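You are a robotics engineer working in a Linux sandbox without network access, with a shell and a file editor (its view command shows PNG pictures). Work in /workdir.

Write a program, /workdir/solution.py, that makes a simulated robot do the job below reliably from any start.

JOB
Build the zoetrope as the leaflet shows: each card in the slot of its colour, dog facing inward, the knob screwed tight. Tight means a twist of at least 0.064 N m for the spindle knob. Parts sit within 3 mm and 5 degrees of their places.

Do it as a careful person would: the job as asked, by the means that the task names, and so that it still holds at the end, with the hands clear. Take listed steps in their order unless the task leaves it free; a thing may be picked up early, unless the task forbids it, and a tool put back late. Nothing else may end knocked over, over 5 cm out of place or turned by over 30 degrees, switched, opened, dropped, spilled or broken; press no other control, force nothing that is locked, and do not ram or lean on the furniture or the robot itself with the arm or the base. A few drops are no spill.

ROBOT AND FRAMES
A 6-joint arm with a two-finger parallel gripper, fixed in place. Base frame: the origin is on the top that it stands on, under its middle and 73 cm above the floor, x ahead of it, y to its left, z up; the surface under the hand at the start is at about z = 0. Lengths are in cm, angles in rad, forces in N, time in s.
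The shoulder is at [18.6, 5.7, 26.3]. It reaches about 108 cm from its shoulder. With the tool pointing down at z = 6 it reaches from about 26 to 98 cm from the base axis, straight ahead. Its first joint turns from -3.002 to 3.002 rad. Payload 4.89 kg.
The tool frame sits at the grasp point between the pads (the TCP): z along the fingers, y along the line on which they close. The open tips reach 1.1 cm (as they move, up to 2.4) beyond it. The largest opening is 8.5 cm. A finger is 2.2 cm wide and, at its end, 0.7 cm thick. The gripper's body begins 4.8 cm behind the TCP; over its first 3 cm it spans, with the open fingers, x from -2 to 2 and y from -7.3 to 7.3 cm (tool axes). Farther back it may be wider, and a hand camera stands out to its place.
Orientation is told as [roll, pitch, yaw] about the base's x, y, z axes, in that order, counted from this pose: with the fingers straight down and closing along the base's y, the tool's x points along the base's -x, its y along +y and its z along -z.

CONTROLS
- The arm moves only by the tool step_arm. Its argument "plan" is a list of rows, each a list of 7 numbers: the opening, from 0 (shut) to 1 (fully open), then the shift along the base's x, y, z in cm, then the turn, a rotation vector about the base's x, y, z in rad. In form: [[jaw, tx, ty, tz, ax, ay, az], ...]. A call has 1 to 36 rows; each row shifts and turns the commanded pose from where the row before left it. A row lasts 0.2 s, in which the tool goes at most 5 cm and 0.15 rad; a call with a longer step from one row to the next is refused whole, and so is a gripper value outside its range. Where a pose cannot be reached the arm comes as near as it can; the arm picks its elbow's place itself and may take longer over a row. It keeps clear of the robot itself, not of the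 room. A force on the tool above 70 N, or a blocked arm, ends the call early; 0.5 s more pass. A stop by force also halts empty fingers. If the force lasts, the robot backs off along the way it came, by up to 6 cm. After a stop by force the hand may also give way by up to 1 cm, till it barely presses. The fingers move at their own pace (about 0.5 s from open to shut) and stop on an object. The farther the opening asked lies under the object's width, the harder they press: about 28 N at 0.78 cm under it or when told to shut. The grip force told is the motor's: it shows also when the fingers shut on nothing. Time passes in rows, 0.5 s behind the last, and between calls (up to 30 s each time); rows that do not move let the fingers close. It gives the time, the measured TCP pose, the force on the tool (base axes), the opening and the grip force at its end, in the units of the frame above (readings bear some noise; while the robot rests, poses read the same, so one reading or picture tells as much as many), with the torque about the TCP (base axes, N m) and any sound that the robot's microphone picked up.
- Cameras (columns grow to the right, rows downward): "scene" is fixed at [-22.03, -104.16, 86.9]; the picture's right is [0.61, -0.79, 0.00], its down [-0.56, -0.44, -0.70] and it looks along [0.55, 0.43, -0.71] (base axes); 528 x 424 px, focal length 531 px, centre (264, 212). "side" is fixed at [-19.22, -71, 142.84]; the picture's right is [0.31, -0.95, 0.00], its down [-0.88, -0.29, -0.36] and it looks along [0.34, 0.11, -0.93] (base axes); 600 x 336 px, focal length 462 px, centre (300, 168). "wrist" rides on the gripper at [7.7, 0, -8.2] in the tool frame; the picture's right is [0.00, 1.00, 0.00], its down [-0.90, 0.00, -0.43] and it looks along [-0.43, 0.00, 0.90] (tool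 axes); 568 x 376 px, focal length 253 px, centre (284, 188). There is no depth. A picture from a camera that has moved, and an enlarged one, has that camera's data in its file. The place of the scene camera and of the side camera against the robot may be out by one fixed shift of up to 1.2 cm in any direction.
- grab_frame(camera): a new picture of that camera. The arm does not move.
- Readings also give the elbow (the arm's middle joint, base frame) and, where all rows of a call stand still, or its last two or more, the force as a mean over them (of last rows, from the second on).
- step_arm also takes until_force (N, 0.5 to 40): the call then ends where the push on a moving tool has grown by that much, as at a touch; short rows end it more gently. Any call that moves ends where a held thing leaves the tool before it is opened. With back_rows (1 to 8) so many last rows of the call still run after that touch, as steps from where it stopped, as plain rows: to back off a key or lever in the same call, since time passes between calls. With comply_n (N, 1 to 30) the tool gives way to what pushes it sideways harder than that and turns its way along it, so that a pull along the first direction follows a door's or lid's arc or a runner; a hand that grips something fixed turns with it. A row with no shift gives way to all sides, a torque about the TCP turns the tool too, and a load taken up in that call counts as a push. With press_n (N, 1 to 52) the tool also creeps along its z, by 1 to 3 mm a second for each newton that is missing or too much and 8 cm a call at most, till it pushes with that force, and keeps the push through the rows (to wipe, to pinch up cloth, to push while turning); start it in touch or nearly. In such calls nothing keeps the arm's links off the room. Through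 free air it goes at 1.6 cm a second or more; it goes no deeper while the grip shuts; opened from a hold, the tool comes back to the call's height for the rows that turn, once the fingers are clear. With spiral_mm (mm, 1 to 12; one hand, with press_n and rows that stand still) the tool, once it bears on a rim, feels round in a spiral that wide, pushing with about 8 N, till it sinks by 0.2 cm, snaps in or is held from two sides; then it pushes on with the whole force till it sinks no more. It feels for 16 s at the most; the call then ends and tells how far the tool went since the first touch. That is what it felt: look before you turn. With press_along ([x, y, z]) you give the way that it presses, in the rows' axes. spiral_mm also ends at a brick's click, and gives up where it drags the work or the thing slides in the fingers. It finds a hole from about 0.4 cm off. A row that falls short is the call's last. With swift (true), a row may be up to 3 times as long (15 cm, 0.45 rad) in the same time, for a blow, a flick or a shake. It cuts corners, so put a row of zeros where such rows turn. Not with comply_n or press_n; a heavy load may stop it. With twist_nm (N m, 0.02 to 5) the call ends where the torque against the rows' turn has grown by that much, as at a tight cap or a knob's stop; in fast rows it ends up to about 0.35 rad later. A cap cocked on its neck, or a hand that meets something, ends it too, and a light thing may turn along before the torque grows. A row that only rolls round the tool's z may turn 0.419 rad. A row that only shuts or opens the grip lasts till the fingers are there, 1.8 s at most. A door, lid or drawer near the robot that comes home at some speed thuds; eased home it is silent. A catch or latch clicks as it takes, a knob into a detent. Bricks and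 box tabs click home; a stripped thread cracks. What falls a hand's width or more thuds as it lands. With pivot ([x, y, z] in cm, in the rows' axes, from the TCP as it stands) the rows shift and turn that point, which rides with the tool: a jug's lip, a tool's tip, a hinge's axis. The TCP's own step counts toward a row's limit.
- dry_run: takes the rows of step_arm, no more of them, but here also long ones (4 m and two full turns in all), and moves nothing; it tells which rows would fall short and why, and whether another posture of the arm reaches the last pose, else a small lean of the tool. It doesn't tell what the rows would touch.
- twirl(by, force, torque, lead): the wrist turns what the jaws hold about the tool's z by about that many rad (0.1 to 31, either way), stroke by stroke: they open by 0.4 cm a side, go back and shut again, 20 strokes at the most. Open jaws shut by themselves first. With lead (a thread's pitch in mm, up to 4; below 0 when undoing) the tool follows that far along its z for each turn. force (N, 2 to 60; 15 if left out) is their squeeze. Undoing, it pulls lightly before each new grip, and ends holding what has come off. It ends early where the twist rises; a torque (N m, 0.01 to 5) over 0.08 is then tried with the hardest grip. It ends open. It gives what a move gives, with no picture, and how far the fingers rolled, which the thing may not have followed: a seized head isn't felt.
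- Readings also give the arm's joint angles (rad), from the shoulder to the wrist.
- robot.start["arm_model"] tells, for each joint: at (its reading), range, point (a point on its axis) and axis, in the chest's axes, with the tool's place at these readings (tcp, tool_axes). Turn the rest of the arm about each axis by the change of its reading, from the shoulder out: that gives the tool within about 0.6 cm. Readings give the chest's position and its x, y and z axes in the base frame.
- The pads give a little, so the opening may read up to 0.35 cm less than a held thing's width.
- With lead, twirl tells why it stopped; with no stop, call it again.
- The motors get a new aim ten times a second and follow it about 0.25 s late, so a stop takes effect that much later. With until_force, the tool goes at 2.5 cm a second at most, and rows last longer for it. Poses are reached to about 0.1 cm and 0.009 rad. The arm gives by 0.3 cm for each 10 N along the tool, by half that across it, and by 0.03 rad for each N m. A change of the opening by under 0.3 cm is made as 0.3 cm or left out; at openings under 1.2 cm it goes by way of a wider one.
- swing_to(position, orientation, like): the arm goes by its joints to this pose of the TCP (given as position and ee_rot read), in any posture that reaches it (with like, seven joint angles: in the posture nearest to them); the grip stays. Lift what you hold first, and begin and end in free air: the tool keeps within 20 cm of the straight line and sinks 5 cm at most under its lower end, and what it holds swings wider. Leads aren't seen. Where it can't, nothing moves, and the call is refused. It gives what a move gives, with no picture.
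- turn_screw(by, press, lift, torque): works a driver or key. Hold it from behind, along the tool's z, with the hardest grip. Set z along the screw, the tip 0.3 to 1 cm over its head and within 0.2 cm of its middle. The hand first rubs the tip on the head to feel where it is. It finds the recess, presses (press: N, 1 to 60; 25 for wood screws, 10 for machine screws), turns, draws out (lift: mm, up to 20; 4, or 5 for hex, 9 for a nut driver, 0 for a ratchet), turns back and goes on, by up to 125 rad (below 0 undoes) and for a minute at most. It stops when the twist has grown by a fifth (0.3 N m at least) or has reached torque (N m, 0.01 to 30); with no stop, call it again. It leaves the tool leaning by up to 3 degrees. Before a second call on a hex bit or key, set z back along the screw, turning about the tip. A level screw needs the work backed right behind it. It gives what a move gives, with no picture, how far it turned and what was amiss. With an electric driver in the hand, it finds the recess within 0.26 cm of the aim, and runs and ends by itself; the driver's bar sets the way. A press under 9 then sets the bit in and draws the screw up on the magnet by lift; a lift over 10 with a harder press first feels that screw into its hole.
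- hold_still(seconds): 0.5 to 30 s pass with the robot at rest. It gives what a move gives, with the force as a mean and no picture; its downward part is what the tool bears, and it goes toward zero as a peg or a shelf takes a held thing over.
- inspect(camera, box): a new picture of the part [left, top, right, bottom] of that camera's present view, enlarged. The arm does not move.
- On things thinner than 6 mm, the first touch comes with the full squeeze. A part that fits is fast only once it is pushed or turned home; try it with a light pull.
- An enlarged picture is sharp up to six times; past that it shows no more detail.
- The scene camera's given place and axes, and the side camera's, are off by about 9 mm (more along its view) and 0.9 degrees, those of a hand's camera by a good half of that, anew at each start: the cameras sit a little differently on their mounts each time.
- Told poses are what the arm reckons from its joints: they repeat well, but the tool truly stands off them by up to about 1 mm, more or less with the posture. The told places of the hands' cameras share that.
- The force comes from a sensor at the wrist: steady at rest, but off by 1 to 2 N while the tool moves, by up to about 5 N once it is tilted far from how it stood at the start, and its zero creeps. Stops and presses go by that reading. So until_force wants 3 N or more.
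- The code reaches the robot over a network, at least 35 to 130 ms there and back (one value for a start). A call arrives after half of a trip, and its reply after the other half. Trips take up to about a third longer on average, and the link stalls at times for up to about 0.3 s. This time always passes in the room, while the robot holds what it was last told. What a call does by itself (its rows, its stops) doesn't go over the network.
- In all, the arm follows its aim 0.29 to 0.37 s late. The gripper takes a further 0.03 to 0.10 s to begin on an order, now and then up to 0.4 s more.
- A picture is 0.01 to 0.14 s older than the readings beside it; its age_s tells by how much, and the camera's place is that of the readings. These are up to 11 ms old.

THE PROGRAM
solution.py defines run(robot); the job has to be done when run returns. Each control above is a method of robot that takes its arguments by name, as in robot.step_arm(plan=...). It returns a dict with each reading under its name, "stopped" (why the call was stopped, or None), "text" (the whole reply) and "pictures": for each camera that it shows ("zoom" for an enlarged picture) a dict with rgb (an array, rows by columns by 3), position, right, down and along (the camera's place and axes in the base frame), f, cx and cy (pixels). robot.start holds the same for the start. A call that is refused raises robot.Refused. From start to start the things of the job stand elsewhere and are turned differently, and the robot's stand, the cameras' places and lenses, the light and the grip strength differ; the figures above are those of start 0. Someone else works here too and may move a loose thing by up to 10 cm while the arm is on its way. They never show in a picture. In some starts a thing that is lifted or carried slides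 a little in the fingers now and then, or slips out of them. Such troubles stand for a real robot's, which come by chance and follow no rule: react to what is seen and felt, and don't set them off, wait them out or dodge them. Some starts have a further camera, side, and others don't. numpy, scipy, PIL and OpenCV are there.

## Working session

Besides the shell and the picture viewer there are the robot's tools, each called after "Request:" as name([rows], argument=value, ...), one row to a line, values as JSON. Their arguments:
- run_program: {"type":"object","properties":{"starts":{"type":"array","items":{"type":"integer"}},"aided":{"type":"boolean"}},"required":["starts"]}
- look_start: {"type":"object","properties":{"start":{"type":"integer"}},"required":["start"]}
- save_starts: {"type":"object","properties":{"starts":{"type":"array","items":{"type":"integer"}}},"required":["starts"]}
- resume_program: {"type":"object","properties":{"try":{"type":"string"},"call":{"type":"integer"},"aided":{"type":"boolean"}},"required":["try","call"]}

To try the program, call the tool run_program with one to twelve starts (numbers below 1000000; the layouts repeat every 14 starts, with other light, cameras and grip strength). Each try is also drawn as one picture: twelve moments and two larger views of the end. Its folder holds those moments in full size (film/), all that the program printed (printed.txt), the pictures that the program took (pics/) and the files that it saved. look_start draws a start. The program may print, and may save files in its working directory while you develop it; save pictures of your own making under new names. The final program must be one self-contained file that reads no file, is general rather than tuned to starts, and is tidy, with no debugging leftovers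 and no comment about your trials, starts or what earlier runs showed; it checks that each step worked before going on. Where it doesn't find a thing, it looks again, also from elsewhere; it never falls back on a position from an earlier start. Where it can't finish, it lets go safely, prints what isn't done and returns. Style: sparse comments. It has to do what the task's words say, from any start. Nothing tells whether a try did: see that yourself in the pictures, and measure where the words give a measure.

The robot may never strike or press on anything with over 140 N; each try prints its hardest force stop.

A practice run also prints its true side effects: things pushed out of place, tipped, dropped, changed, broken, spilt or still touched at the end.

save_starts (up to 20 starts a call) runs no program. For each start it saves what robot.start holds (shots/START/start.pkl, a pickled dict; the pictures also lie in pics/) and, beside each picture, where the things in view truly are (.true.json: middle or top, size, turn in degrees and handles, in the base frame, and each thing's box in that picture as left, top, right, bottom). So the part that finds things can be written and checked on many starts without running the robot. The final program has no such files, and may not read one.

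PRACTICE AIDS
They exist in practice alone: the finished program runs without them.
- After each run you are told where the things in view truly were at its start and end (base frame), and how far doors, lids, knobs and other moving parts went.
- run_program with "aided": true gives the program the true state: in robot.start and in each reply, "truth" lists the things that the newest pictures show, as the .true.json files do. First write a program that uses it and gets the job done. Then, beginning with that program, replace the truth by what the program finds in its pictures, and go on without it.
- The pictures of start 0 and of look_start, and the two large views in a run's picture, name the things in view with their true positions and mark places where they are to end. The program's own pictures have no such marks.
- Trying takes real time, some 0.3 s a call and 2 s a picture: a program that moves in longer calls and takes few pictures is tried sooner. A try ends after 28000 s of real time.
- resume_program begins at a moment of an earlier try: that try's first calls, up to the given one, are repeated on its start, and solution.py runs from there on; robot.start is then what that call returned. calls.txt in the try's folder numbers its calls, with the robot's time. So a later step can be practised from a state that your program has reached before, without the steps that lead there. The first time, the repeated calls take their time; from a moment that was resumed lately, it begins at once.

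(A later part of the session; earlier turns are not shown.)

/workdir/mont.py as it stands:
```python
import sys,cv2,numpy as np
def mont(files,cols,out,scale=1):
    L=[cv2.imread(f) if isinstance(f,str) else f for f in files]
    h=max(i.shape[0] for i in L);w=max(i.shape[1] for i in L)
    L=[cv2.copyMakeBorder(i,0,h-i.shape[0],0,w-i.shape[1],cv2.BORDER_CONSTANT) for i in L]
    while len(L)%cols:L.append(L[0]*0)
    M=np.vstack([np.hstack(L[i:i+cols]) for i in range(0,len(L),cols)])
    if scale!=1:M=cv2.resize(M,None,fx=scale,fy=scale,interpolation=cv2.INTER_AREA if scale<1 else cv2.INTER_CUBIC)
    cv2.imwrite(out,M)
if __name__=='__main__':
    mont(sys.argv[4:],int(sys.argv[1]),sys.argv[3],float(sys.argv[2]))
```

```bash
cd /workdir && wc -l runs/047_start100/dev.txt && tail -30 runs/047_start100/dev.txt | cut -c1-220; cat src/z_dev.py; ls runs/047_start100
```

```text
192 runs/047_start100/dev.txt
[556 2038s] NOTE trouble it slipped out of the fingers
[556 2038s]  > recover
[572 2060s] NOTE found [ 56.12 -49.31   3.95] STANDS
[585 2088s] NOTE found [ 52.22 -47.31   0.23] lies
[586 2088s]    edge grip [ 54.02 -48.59   2.44] [ 0.06  0.1  -0.99] [ 0.08 -2.22  1.7 ]
[590 2088s]    clearing [ 66.78 -40.53   0.15] [-0. -1.  0.] (-1.570796326794897, array([-0., -0.]))
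[590 2088s] NOTE card in tool [-1. -0. -0.] place [ 66.78 -40.53   0.15] flat
[590 2088s]  > take_lightly green card [ 55.58 -49.29   0.23] [ 54.02 -48.59   2.44]
[601 2119s]    ! ['stopped in row 17: the force on the tool changed by as much as was ask'] [54.07, -48.58, 2.3] F [1.0, 0.2, 0.4] w 6.05
[607 2129s] NOTE trouble it slipped out of the fingers
[607 2129s]  > recover
[613 2138s]    NOTE after green card | picture card [52.3, -47.1, 0.2] 90
[622 2152s] NOTE found [ 52.23 -47.27   0.34] lies
[623 2152s]    edge grip [ 54.01 -48.57   2.47] [ 0.07  0.11 -0.99] [ 0.07 -2.14  1.7 ]
[627 2152s]    clearing [ 66.78 -40.53   0.15] [ 0. -1.  0.] (-1.570796326794897, array([0., 0.]))
[627 2152s] NOTE card in tool [-1. -0. -0.] place [ 66.78 -40.53   0.15] flat
[627 2152s]  > take_lightly green card [ 55.57 -49.27   0.34] [ 54.01 -48.57   2.47]
[637 2182s]    ! ['stopped in row 16: the force on the tool changed by as much as was ask'] [54.03, -48.61, 2.34] F [1.1, -0.2, 0.2] w 6.05
[643 2191s] NOTE trouble it slipped out of the fingers
[643 2191s]  > recover
[649 2201s]    NOTE after green card | picture card [52.3, -47.1, 0.2] 90
[658 2215s] NOTE found [ 52.23 -47.31   0.35] lies
[659 2215s]    edge grip [ 54.02 -48.6    2.47] [ 0.07  0.11 -0.99] [ 0.07 -2.13  1.7 ]
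[663 2215s]    clearing [ 66.78 -40.53   0.15] [-0. -1.  0.] (-1.570796326794897, array([-0., -0.]))
[663 2215s] NOTE card in tool [-1. -0. -0.] place [ 66.78 -40.53   0.15] flat
[663 2215s]  > take_lightly green card [ 55.58 -49.3    0.35] [ 54.02 -48.6    2.47]
[674 2246s]    ! ['stopped in row 15: the force on the tool changed by as much as was ask'] [54.04, -48.58, 2.34] F [0.6, -0.3, -0.5] w 6.05
[680 2255s] NOTE trouble it slipped out of the fingers
[680 2255s]  > recover
[686 2265s]    NOTE after green card | picture card [52.3, -47.1, 0.2] 90


# ---- development logging ----
import pickle, inspect as _inspect, time as _time
np.set_printoptions(precision=2, suppress=True, linewidth=200)
LOG, STATE = [], {"calls": 0, "t": 0, "truth": {}}
_print = print
_dev = open("dev.txt", "w")
def print(*a, **k):
    _print(f"[{STATE['calls']} {STATE['t']:.0f}s]", *a, **k, flush=True, file=_dev)
    if str(a[0]).startswith(("Not done", "The zoe")): _print(*a)
class Spy:
    def __init__(s, robot): s.robot = robot; s.start = robot.start; s.Refused = robot.Refused
    def __getattr__(s, n):
        f = getattr(s.robot, n)
        def g(**k):
            r = f(**k); STATE["calls"] += 1; STATE["t"] = r.get("time_s", STATE["t"])
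            for t in r.get("truth", []): STATE["truth"].setdefault(t["name"], {})
            if "truth" in r and r.get("pictures"): STATE["last"] = r["truth"]
            extra = [l for l in r["text"].split("\n") if n == "step_arm" and not l.startswith(("time_s", "position", "ee_rot", "wrist_force", "mean force", "torque", "width", "finger_force", "joint", "elbow", "chest", "truth", "stops so far"))]
            if STATE["calls"] > 1500 + STATE.get("extra", 0): raise RuntimeError("too long")
            if extra: print("   !", [e[:70] for e in extra], r["position"], "F", r["wrist_force"], "w", r["width"])
            return r
        return g
_look = Arm.look
def look(self, points=None):
    v = _look(self, points); v.call = STATE["calls"]
    v.entry = dict(w=self.width, call=v.call, truth=STATE.get("last"), fits=[])
    tag = "/".join(f.function for f in _inspect.stack(0)[1:5] if f.function not in ("look", "g", "wrapped"))
    LOG.append((tag, dict(rgb=v.rgb, f=v.f, cx=v.centre[0] + .5, cy=v.centre[1] + .5, position=v.eye.at, right=v.eye.axes[:, 0], down=v.eye.axes[:, 1], along=v.eye.axes[:, 2]), (v.tool.at, v.tool.axes), v.entry))
    return v
Arm.look = look
_fit = fit
def fit(views, shape, guess, spread, reaches):
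    p, q = _fit(views, shape, guess, spread, reaches)
    for v in views:
        v.entry["fits"].append((q, np.vstack([p.world(o[0]) for o in shape(p.local(v.eye.at))])))
    if len(views) < 3: print("     fit", shape.__name__, p.at, f"q={q:.2f}")
    return p, q
def wrap_method(name, after=None):
    f = getattr(Builder, name)
    def wrapped(self, *a, **k):
        before = self.held
        if not after: print(" >", name, *[getattr(x, "name", getattr(x, "at", x)) for x in a if not callable(x)])
        r = f(self, *a, **k)
        if after: after(self, before, r, a)
        return r
    setattr(Builder, name, wrapped)
_recover = Builder.recover
def recover(self):
    part = self.part
    _recover(self)
    if part:
        self.overlook(self.arm.tool.at)
        for t in STATE.get("last", []):
            if norm(np.array(t["centre"][:2]) - self.arm.tool.at[:2]) < 16: print("   NOTE after", part.name, "|", t["name"], t["centre"], t["tilt"]) if (t["tilt"] > 1 or part.name.split()[-1] in t["name"] and "card" not in t["name"]) else 0
Builder.recover = recover
def _held(self, before, r, a):
    d = before.inverse() * self.held
    print("     hold change", self.held.at - before.at, np.degrees(rotvec(self.held.axes @ before.axes.T)), "w", self.arm.width)
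    LOG[-1][3]["held"] = (self.held.at, self.held.axes); LOG[-1][3]["held0"] = (before.at, before.axes); LOG[-1][3]["part"] = self.part.name
    if STATE.get("last"):
        p = self.arm.tool * self.held
        mid = p.world([0, 0, {"turntable": 1.4}.get(self.part.name, self.part.tall / 2)])
        t = min(STATE["last"], key=lambda t: norm(t["centre"] - mid)); print("     truth", t["name"], t["centre"] - mid, "tilt", t["tilt"], "mine", round(np.degrees(math.acos(min(1, p.axes[2, 2]))), 1))
for n in ("thread", "fit_knob", "set_card", "set_ring", "search", "survey", "refind_foot", "draw_near", "spin", "recover", "take", "stand_up", "take_lightly"): wrap_method(n)
wrap_method("plan_edge_grip", lambda s, b, r, a: print("   edge grip", r.at, r.axes[:, 2], a[0].local(r.at)))
wrap_method("lift", lambda s, b, r, a: print("   lifted", s.arm.width, s.arm.reply["finger_force"]))
wrap_method("plan_clearing", lambda s, b, r, a: print("   clearing", r.at, r.axes[2], yaw_and_lean((r * a[0]).axes)))
wrap_method("threaded", lambda s, b, r, a: print("   threaded", a[0].name, r))
wrap_method("measure_hold", _held)
wrap_method("lower", lambda s, b, r, a: print("     lower", np.round(a[0], 2), r, round(s.underside(), 2), s.arm.force))
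wrap_method("locate", lambda s, b, r, a: print("   located", a[0].name, r.at, round(np.degrees(r.yaw))))
wrap_method("plan_grip", lambda s, b, r, a: print("   grip", r and (r.at, round(s.arm.roll(r.at, yaw_and_lean(r.axes)[0]), 2), yaw_and_lean(r.axes)[1])))
wrap_method("calibrate", lambda s, b, r, a: print("   calibrated", s.foot.at, s.arm.mount.at))
def run(robot):
    t0 = _time.process_time()
    try: Builder(Spy(robot)).build()
    except Exception:
        import traceback; print(traceback.format_exc()); _print("CRASH")
    finally:
        print("cpu", round(_time.process_time() - t0))
        pickle.dump(LOG, open("log.pkl", "wb"))
calls.txt
dev.txt
film
film.png
log.pkl
pics
printed.txt
solution.py
```

```bash
cd /workdir && grep -n -E "^\[(9[0-9]|10[0-4]|16[89]|17[0-8]|38[0-9]|39[0]) " runs/047_start100/dev.txt | cut -c1-240
```

```text
20:[97 1116s]      fit <lambda> [ 54.8  -49.86   8.15] q=0.87
21:[97 1116s] NOTE above tilt 1 mine [ 0.06 -0.3 ] fit [ 0.71 -0.25] 0.87 F [ 0.5  0.  -1.6] 16.1
22:[98 1120s]    ! ['stopped in row 15: the force on the tool changed by as much as was ask'] [52.89, -48.74, 7.41] F [0.5, 0.4, -0.9] w 5.0
23:[98 1120s]      lower -0.6 False 0.11 [ 0.5  0.4 -0.9]
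24:[99 1120s]      fit <lambda> [ 54.81 -49.84   7.27] q=0.86
25:[99 1120s] NOTE down tilt 1 mine [ 0.02 -0.36] fit [ 0.69 -0.12] 0.86 F [ 0.5  0.4 -0.9] 17.1
44:[171 1256s]      fit <lambda> [ 56.59 -49.31   8.15] q=0.85
45:[171 1256s] NOTE above tilt 1 mine [-0.07  0.05] fit [0.49 0.3 ] 0.85 F [ 0.4  0.6 -1.6] 16.7
46:[172 1260s]    ! ['stopped in row 15: the force on the tool changed by as much as was ask'] [54.68, -48.19, 7.43] F [0.3, 0.6, -1.2] w 5.0
47:[172 1260s]      lower -0.6 False 0.07 [ 0.3  0.6 -1.2]
48:[173 1260s]      fit <lambda> [ 56.6  -49.29   7.29] q=0.83
49:[173 1260s] NOTE down tilt 1 mine [-0.15  0.04] fit [0.32 0.81] 0.83 F [ 0.3  0.6 -1.2] 16.7
112:[383 1693s]      fit <lambda> [ 56.   -49.2    8.17] q=0.79
113:[383 1693s] NOTE above tilt 0 mine [ 0.13 -0.1 ] fit [-0.42  1.8 ] 0.79 F [ 1.1  0.2 -1.6] 21.1
114:[384 1697s]    ! ['stopped in row 16: the force on the tool changed by as much as was ask'] [54.32, -48.19, 7.38] F [1.4, -0.4, -0.7] w 5.0
115:[384 1697s]      lower -0.6 False 0.04 [ 1.4 -0.4 -0.7]
116:[385 1697s]      fit <lambda> [ 56.06 -49.21   7.21] q=0.84
117:[385 1697s] NOTE down tilt 0 mine [ 0.13 -0.04] fit [-0.2   1.67] 0.84 F [ 1.4 -0.4 -0.7] 21.0
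```

```bash
cd /workdir && cat lv.py logload.py; sed -n 1,60p runs/047_start100/dev.txt | cut -c1-200
```

```text
# usage: lv.py run out cols call1 call2 ... | tag:xyz  (draws fits)
from logload import *
run,out,cols=sys.argv[1:4]
V=load(glob.glob(f'runs/{run}*/log.pkl')[0])
sel=[]
for a in sys.argv[4:]:
    if a=='list':
        for v in V: print(v.k['call'],v.tag,[round(f[0],2) for f in v.k['fits']])
    elif a.startswith('tag:'): sel+=[v for v in V if v.tag.startswith(a[4:])]
    elif '-' in a:
        lo,hi=map(int,a.split('-')); sel+=[v for v in V if lo<=v.k['call']<=hi]
    else: sel+=[min(V,key=lambda v:abs(v.k['call']-int(a)))]
ims=[]
for v in sel:
    im=np.clip(v.rgb[...,::-1]*1.3,0,255).astype(np.uint8).copy()
    if not os.environ.get('RAW'):
      for (q,pts),col in zip(v.k['fits'],[(255,255,0),(0,255,255),(255,0,255),(0,255,0)]*9):
        for p in v.project(pts): cv2.circle(im,tuple((np.clip(p,-999,9999)*16).round().astype(int).tolist()),14,col,-1,cv2.LINE_AA,4)
    im=cv2.resize(im,(568,376))
    cv2.putText(im,f"{v.k['call']} {v.tag[:34]} {[round(f[0],2) for f in v.k['fits']][:4]}",(4,14),0,0.45,(255,255,255),1,cv2.LINE_AA)
    ims.append(im)
if ims: mont(ims,int(cols),out)
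import pickle,sys,os,json,glob
for f in ('a_base','b_arm','c_fit','d_parts','e_spot'): exec(open(f'/workdir/src/{f}.py').read())
from mont import mont
np.set_printoptions(precision=3,suppress=True,linewidth=150)
def load(path):
    out=[]
    for tag,p,t,k in pickle.load(open(path,'rb')):
        v=View(p); v.tool=Pose(*t) if t else None; v.tag=tag; v.k=k; out.append(v)
        if t and 'w' in k:
            for body in finger_bodies(k['w']): v.block(v.tool.world(body))
    return out
def draw(v,pose,outline,im=None,col=(255,255,0),gain=1.5):
    im=np.clip(v.rgb[...,::-1]*gain,0,255).astype(np.uint8).copy() if im is None else im
    for o in outline:
        for p in v.project(pose.world(o[0])): cv2.circle(im,tuple((np.clip(p,-999,9999)*16).round().astype(int).tolist()),14,col,-1,cv2.LINE_AA,4)
    return im
[2 0s]  > refind_foot
[9 954s]      fit sector_shape [ 51.78 -19.23   4.11] q=1.00
[9 954s]  > survey
[32 991s] NOTE found [ 34.84 -20.14   0.11] lies
[34 991s]    edge grip [ 34.84 -22.34   2.11] [ 0.  0. -1.] [ 0.   -1.99  1.7 ]
[36 991s]    clearing [ 61.83 -35.05   0.15] [-0. -1.  0.] (-1.0471975511965983, array([-0., -0.]))
[36 991s] NOTE card in tool [-1.  0. -0.] place [ 61.83 -35.05   0.15] flat
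[36 991s]  > take_lightly green card [ 34.84 -24.04   0.11] [ 34.84 -22.34   2.11]
[46 1014s]    ! ['stopped in row 15: the force on the tool changed by as much as was ask'] [34.8, -22.33, 1.91] F [0.0, 0.3, -0.2] w 6.01
[52 1024s]    lifted 5.0 17.3
[58 1044s]    ! ['stopped in row 16: the force on the tool changed by as much as was ask'] [62.65, -36.53, 2.14] F [-0.2, 0.0, -0.1] w 5.0
[58 1044s]      lower -0.6 False 0.12 [-0.2  0.  -0.1]
[70 1062s] NOTE found [ 63.77 -38.52   0.14] lies
[71 1062s]    edge grip [ 65.41 -41.39   2.28] [-0.35  0.61 -0.71] [-0.    2.14  7.21]
[72 1062s]    clearing [ 54.78 -49.83   0.  ] [-0. -0.  1.] (-0.523598775598299, array([ 0.68, -0.39]))
[72 1062s] NOTE card in tool [-0.71 -0.   -0.71] place [ 54.78 -49.83   0.  ] UP
[72 1062s]  > take_lightly green card [ 61.84 -35.13   0.14] [ 65.41 -41.39   2.28]
[82 1088s]    ! ['stopped in row 16: the force on the tool changed by as much as was ask'] [65.44, -41.34, 2.13] F [-0.6, -0.5, 1.0] w 6.05
[88 1098s]    lifted 5.0 16.7
[97 1116s]      fit <lambda> [ 54.8  -49.86   8.15] q=0.87
[97 1116s] NOTE above tilt 1 mine [ 0.06 -0.3 ] fit [ 0.71 -0.25] 0.87 F [ 0.5  0.  -1.6] 16.1
[98 1120s]    ! ['stopped in row 15: the force on the tool changed by as much as was ask'] [52.89, -48.74, 7.41] F [0.5, 0.4, -0.9] w 5.0
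[98 1120s]      lower -0.6 False 0.11 [ 0.5  0.4 -0.9]
[99 1120s]      fit <lambda> [ 54.81 -49.84   7.27] q=0.86
[99 1120s] NOTE down tilt 1 mine [ 0.02 -0.36] fit [ 0.69 -0.12] 0.86 F [ 0.5  0.4 -0.9] 17.1
[111 1139s] NOTE found [ 58.63 -51.95   0.16] lies
[113 1139s]    edge grip [ 56.72 -50.86   2.11] [-0. -0. -1.] [ 0.   -1.95  1.7 ]
[114 1139s]    clearing [ 59.8  -35.88   0.15] [ 0. -1.  0.] (-0.5235987755982997, array([0., 0.]))
[114 1139s] NOTE card in tool [-1. -0. -0.] place [ 59.8  -35.88   0.15] flat
[114 1139s]  > take_lightly green card [ 55.25 -50.02   0.16] [ 56.72 -50.86   2.11]
[120 1160s]    ! ['stopped in row 17: the force on the tool changed by as much as was ask'] [56.72, -50.84, 1.93] F [0.2, 0.5, 0.2] w 6.05
[126 1169s]    lifted 5.0 21.0
[135 1189s]    ! ['stopped in row 16: the force on the tool changed by as much as was ask'] [61.28, -36.68, 2.13] F [0.4, 0.0, 0.2] w 5.0
[135 1189s]      lower -0.6 False 0.13 [0.4 0.  0.2]
[147 1208s] NOTE found [ 63.15 -37.79   0.13] lies
[148 1208s]    edge grip [ 66.03 -39.42   2.28] [-0.62  0.35 -0.71] [0.   2.15 7.21]
[149 1208s]    clearing [ 56.58 -49.23   0.  ] [ 0. -0.  1.] (-0.5235987755982986, array([ 0.68, -0.39]))
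[149 1208s] NOTE card in tool [-0.71  0.   -0.71] place [ 56.58 -49.23   0.  ] UP
[149 1208s]  > take_lightly green card [ 59.76 -35.87   0.13] [ 66.03 -39.42   2.28]
[159 1233s]    ! ['stopped in row 16: the force on the tool changed by as much as was ask'] [66.05, -39.43, 2.15] F [-1.0, -0.9, 0.9] w 6.01
[165 1243s]    ! ['out of reach, approached as far as the arm can: row 7 (row 7: joint 3 '] [65.92, -39.34, 15.94] F [-1.5, -1.2, -0.3] w 5.0
[165 1243s]    lifted 5.0 16.5
[166 1244s]    ! ['out of reach, approached as far as the arm can: row 1 (row 1: joint 3 '] [65.73, -39.27, 17.76] F [-1.3, -1.1, -0.6] w 5.0
[171 1256s]      fit <lambda> [ 56.59 -49.31   8.15] q=0.85
[171 1256s] NOTE above tilt 1 mine [-0.07  0.05] fit [0.49 0.3 ] 0.85 F [ 0.4  0.6 -1.6] 16.7
[172 1260s]    ! ['stopped in row 15: the force on the tool changed by as much as was ask'] [54.68, -48.19, 7.43] F [0.3, 0.6, -1.2] w 5.0
[172 1260s]      lower -0.6 False 0.07 [ 0.3  0.6 -1.2]
[173 1260s]      fit <lambda> [ 56.6  -49.29   7.29] q=0.83
[173 1260s] NOTE down tilt 1 mine [-0.15  0.04] fit [0.32 0.81] 0.83 F [ 0.3  0.6 -1.2] 16.7
[185 1279s] NOTE found [ 60.35 -51.38   0.07] lies
[187 1279s]    edge grip [ 58.45 -50.29   2.11] [ 0.  0. -1.] [0.   2.03 1.7 ]
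[188 1279s]    clearing [ 65.13 -34.45   0.15] [ 0.  1. -0.] (1.047197551196597, array([-0., -0.]))
[188 1279s] NOTE card in tool [ 1.  0. -0.] place [ 65.13 -34.45   0.15] flat
[188 1279s]  > take_lightly green card [ 56.97 -49.44   0.07] [ 58.45 -50.29   2.11]
[194 1305s]    ! ['stopped in row 19: the force on the tool changed by as much as was ask'] [58.43, -50.34, 1.91] F [0.0, -0.1, 0.7] w 6.01
[200 1314s]    lifted 5.0 20.4
[210 1341s]    ! ['stopped in row 16: the force on the tool changed by as much as was ask'] [64.35, -35.94, 2.15] F [-0.1, -0.8, 0.5] w 5.0
[210 1341s]      lower -0.6 False 0.09 [-0.1 -0.8  0.5]
[222 1362s] NOTE found [ 63.26 -37.86   0.21] lies
[223 1362s]    edge grip [ 61.63 -40.74   2.28] [ 0.35  0.62 -0.71] [0.   2.07 7.21]
```

View /workdir/runs/047_start100/film.png

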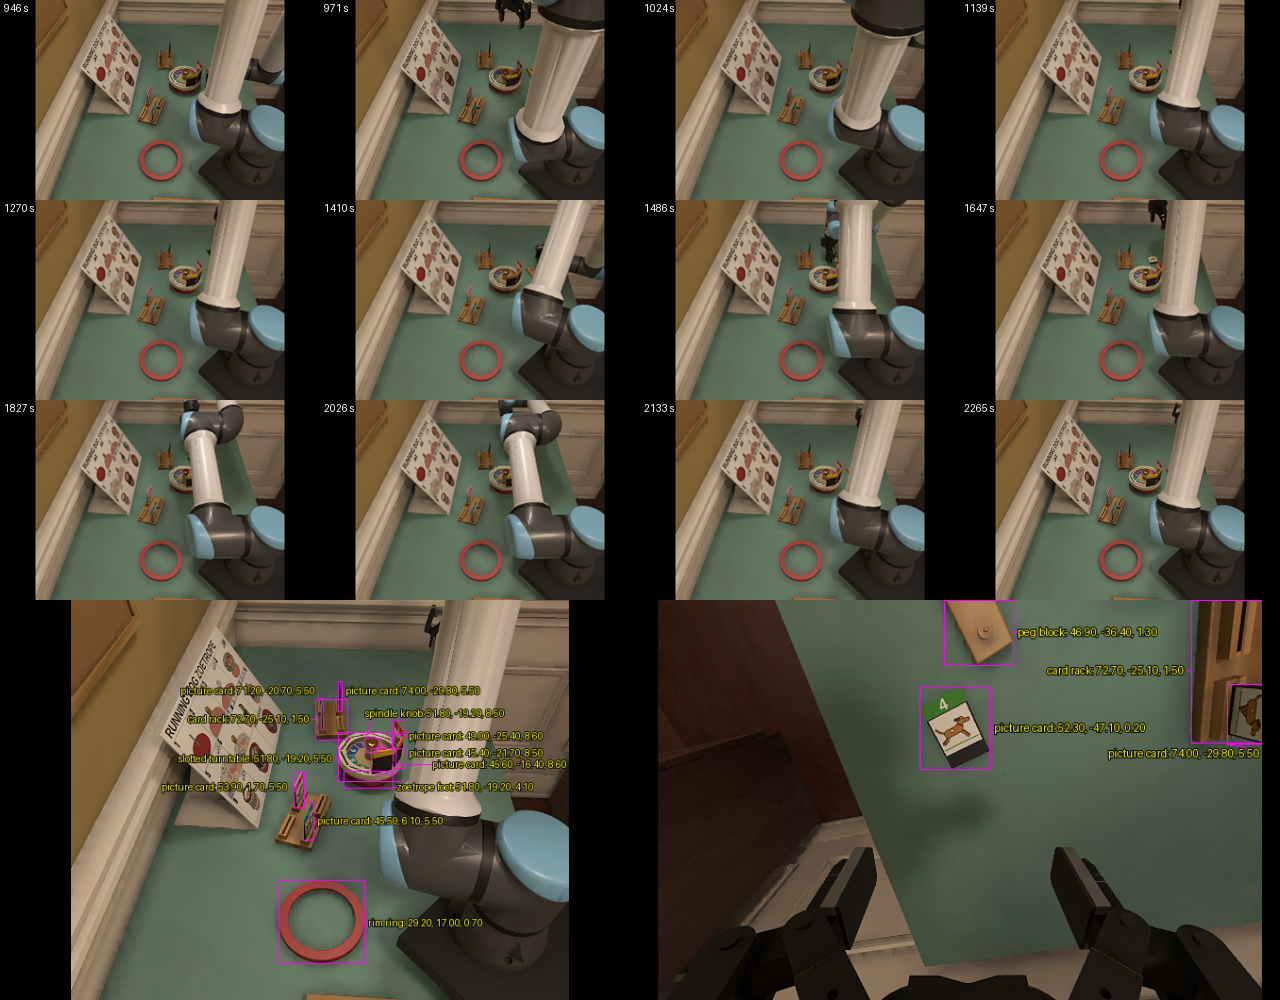

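```bash
cd /workdir && python lv.py 047 /tmp/a.png 3 574-586 612-622 && python lv.py 047 /tmp/b.png 3 list | sed -n '/^57[0-9]/p;/^58[0-9]/p;/^6[12][0-9]/p'
```

```text
572 overlook/run/<module> [0.75, 0.74, 0.33, 0.42, 0.42]
579 overlook/run/<module> [0.31, 0.39, 0.83, 0.85, 0.81]
582 overlook/run/<module> [0.31, 0.39, 0.83, 0.85, 0.81]
585 overlook/run/<module> [0.31, 0.39, 0.83, 0.85, 0.81]
613 overlook/recover []
616 overlook/run/<module> [0.35, 0.26, 0.85, 0.86, 0.86]
619 overlook/run/<module> [0.35, 0.26, 0.85, 0.86, 0.86]
622 overlook/run/<module> [0.35, 0.26, 0.85, 0.86, 0.86]
```

View /tmp/a.png

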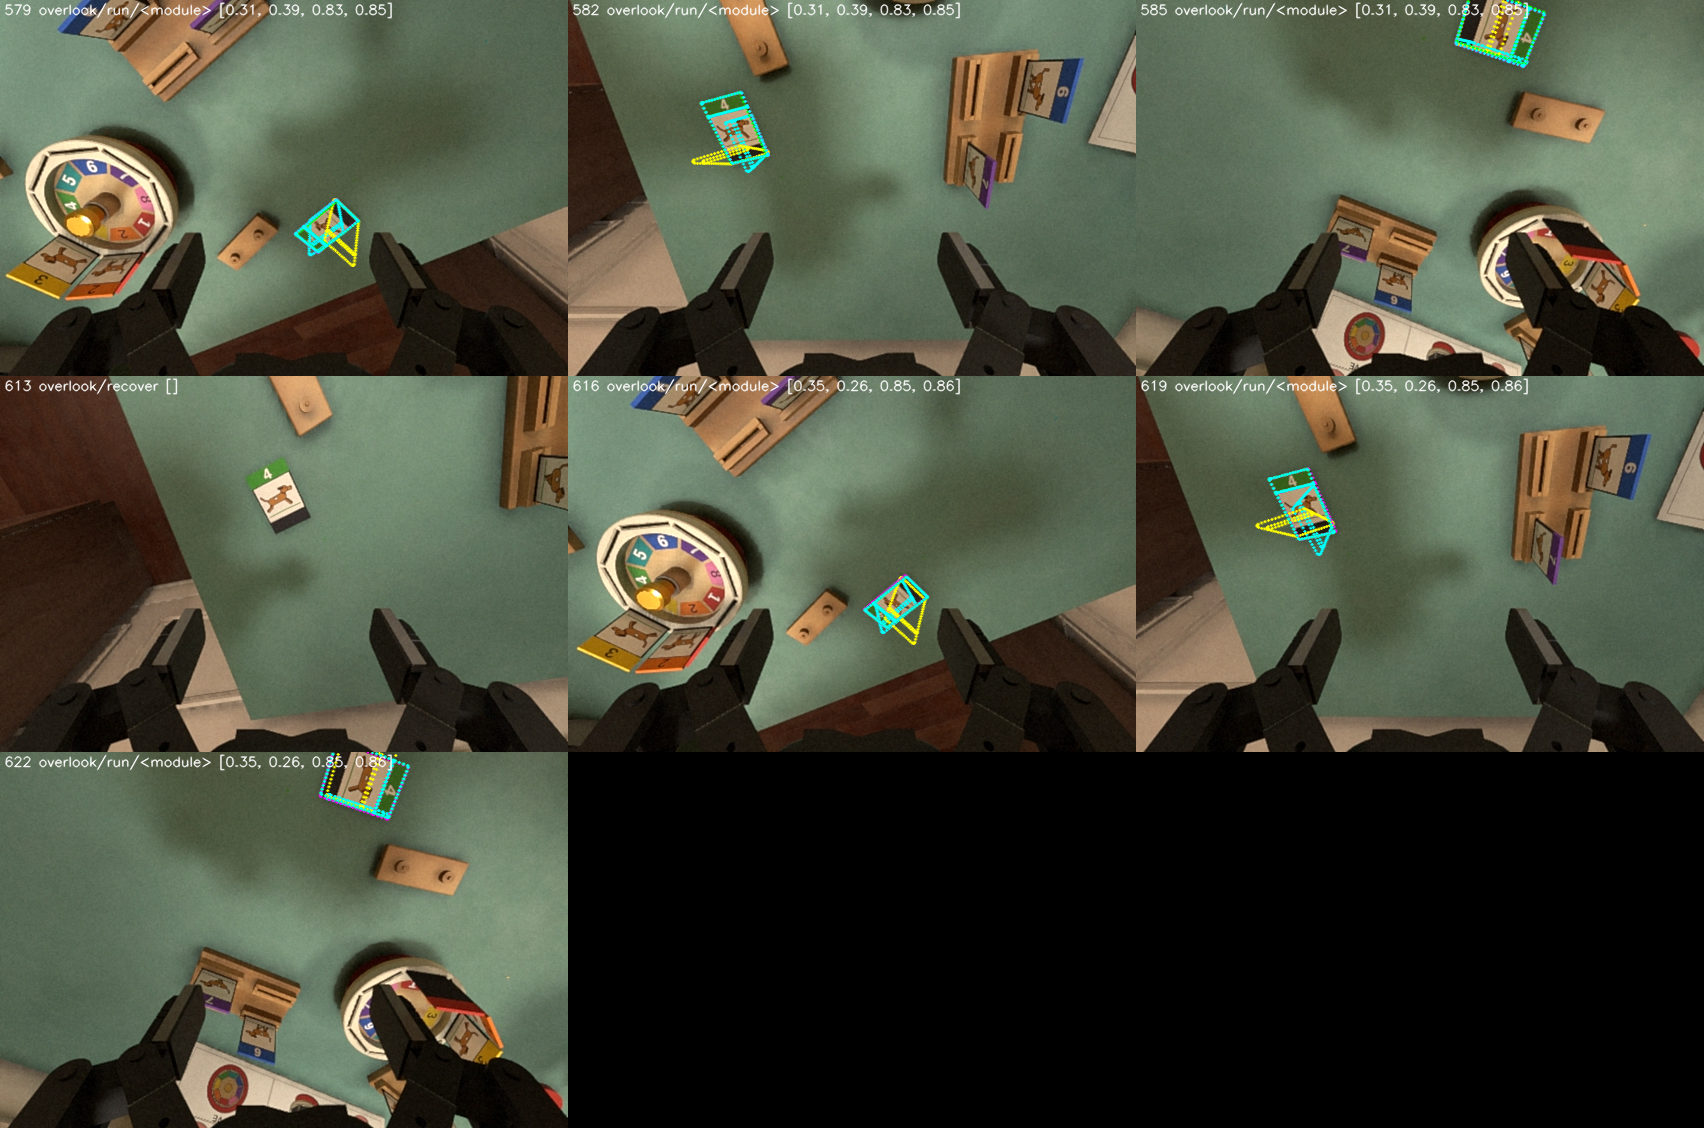

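```bash
cd /workdir && grep -c "fallen" runs/*/dev.txt | grep -v ":0" ; ls t_*.py; grep -h "fallen" runs/*/dev.txt | cut -c1-150 | head -70
```

```text
runs/035_start54/dev.txt:3
runs/036_start54/dev.txt:4
runs/037_start54/dev.txt:2
runs/038_start54/dev.txt:5
runs/040_start66/dev.txt:1
runs/040_start70/dev.txt:3
runs/040_start71/dev.txt:4
runs/041_start66/dev.txt:14
runs/041_start67/dev.txt:6
runs/041_start68/dev.txt:1
runs/041_start70/dev.txt:4
runs/041_start71/dev.txt:11
runs/042_start80/dev.txt:1
runs/044_start100/dev.txt:1
t_cal.py
t_cal2.py
t_card.py
t_check.py
t_col.py
t_drag.py
t_edge.py
t_fall.py
t_fall2.py
t_fall3.py
t_fall4.py
t_fall5.py
t_fall6.py
t_fall7.py
t_fall8.py
t_foot.py
t_hold.py
t_hold2.py
t_hold3.py
t_show.py
t_sl.py
t_slide.py
t_slot.py
t_spot.py
t_wall.py
t_wash.py
[30 650s]    fallen (array([ 63.21, -28.51,   0.24]), array([-0.04,  1.  , -0.01]))
[303 992s]    fallen None
[385 1091s]    fallen None
[30 650s]    fallen (array([ 63.22, -28.51,   0.21]), array([-0.03,  1.  , -0.02]))
[43 674s]    fallen (array([ 63.23, -28.52,   0.15]), array([-0.04,  1.  , -0.01]))
[56 696s]    fallen (array([ 63.22, -28.53,   0.24]), array([-0.06,  1.  , -0.01]))
[69 719s]    fallen (array([ 63.24, -28.5 ,   0.22]), array([-0.04,  1.  ,  0.02]))
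[30 649s]    fallen (array([ 63.25, -28.51,   0.1 ]), array([-0.03,  1.  ,  0.02]))
[64 713s]    fallen None
[30 649s]    fallen (array([ 63.24, -28.5 ,   0.28]), array([-0.,  1.,  0.]))
[69 722s]    fallen (array([ 32.79, -25.45,   0.34]), array([-0.,  1.,  0.]))
[108 797s]    fallen (array([ 32.28, -37.68,   0.24]), array([0., 1., 0.]))
[144 862s]    fallen (array([ 43.72, -47.68,   0.3 ]), array([0., 1., 0.]))
[181 928s]    fallen (array([ 33.94, -35.85,   3.95]), array([0., 0., 1.]))
[383 500s]    fallen None
[459 544s]    fallen (array([ 39.85, -68.7 ,   5.55]), array([-0.,  0.,  1.]))
[717 894s]    fallen (array([ 26.17, -58.62,   4.45]), array([-0.9 ,  0.27,  0.33]))
[729 916s]    fallen None
[537 638s]    fallen (array([ 22.77, -26.03,   5.57]), array([0., 0., 1.]))
[621 750s]    fallen (array([ 27.98, -42.39,   5.11]), array([ 0.87,  0.48, -0.08]))
[633 774s]    fallen (array([ 30.49, -58.52,   3.83]), array([ 0.9 ,  0.42, -0.12]))
[645 798s]    fallen (array([ 27.89, -42.28,   4.8 ]), array([ 0.87,  0.5 , -0.08]))
[834 1136s]    fallen (array([ 31.95, -33.21,   5.8 ]), array([ 0.  , -0.67,  0.74]))
[870 1200s]    fallen (array([ 19.4 , -32.03,   0.1 ]), array([-0., -1.,  0.]))
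[903 1254s]    fallen (array([ 19.38, -32.16,   0.15]), array([-0.,  1.,  0.]))
[934 1318s]    fallen (array([  8.14, -43.64,   0.16]), array([-0.,  1.,  0.]))
[969 1380s]    fallen (array([ 14.34, -29.01,   0.15]), array([ 0., -1.,  0.]))
[1010 1459s]    fallen (array([  9.32, -42.49,   0.09]), array([-0.,  1.,  0.]))
[1055 1532s]    fallen (array([ 16.49, -29.31,   4.01]), array([-0., -0.,  1.]))
[1144 1656s]    fallen (array([ 34.76, -62.13,   5.57]), array([0., 0., 1.]))
[1276 1828s]    fallen (array([ 34.99, -71.46,   5.57]), array([-0.  , -0.08,  1.  ]))
[1353 1934s]    fallen (array([ 32.93, -21.32,   2.78]), array([ 0.45, -0.89,  0.  ]))
[1392 1998s]    fallen (array([ 16.88, -35.93,   0.31]), array([-0.,  1.,  0.]))
[1429 2068s]    fallen (array([  9.8 , -59.55,   0.19]), array([-0., -1., -0.]))
[1460 2116s]    fallen (array([  9.77, -60.68,   0.13]), array([-0., -1., -0.]))
[1496 2183s]    fallen (array([ 17.28, -35.22,   4.16]), array([-0.,  0.,  1.]))
[369 433s]    fallen (array([ 34.53, -48.39,   2.24]), array([-0.  , -0.84,  0.55]))
[402 494s]    fallen (array([ 23.45, -64.85,   0.34]), array([ 0., -1.,  0.]))
[446 560s]    fallen (array([  0.95, -40.73,   3.76]), array([ 0., -0.,  1.]))
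[462 572s]    fallen (array([  1.02, -40.76,   3.85]), array([ 0., -0.,  1.]))
[478 584s]    fallen (array([  0.96, -40.75,   3.79]), array([-0.,  0.,  1.]))
[494 595s]    fallen (array([  0.95, -40.73,   3.79]), array([ 0., -0.,  1.]))
[359 395s]    fallen None
[408 474s]    fallen (array([ 33.62, -44.76,   5.54]), array([0.5 , 0.09, 0.86]))
[430 509s]    fallen (array([ 33.73, -44.07,   5.27]), array([0.62, 0.2 , 0.76]))
[451 543s]    fallen (array([ 37.35, -45.18,   1.05]), array([ 0.15,  0.98, -0.13]))
[477 585s]    fallen (array([ 37.5 , -45.17,   0.95]), array([-0.12, -0.98, -0.12]))
[350 396s]    fallen (array([ 26.19, -38.4 ,   6.45]), array([0.41, 0.12, 0.91]))
[374 430s]    fallen (array([ 26.2 , -38.1 ,   6.22]), array([0.52, 0.19, 0.83]))
[402 478s]    fallen (array([ 27.1 , -36.89,   2.01]), array([-0.  ,  0.88, -0.48]))
[439 543s]    fallen (array([ 12.62, -42.13,   0.36]), array([ 0., -1.,  0.]))
[475 607s]    fallen (array([  0.91, -57.08,   0.28]), array([0., 1., 0.]))
[519 678s]    fallen (array([ 13.83, -41.55,   0.33]), array([-0., -1.,  0.]))
[552 739s]    fallen (array([  4.58, -53.73,   3.99]), array([-0., -0.,  1.]))
[633 841s]    fallen (array([ 27.16, -58.84,   3.1 ]), array([-0.  ,  0.58,  0.81]))
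[657 877s]    fallen (array([ 27.63, -58.8 ,   3.14]), array([0.  , 0.58, 0.82]))
[681 913s]    fallen (array([ 27.59, -58.83,   3.04]), array([0.  , 0.57, 0.82]))
[714 950s]    fallen (array([ 27.59, -58.83,   3.16]), array([-0.  , -0.58,  0.82]))
[363 558s]    fallen None
[693 1034s]    fallen (array([53.85,  1.71,  5.57]), array([-0., -0.,  1.]))
```

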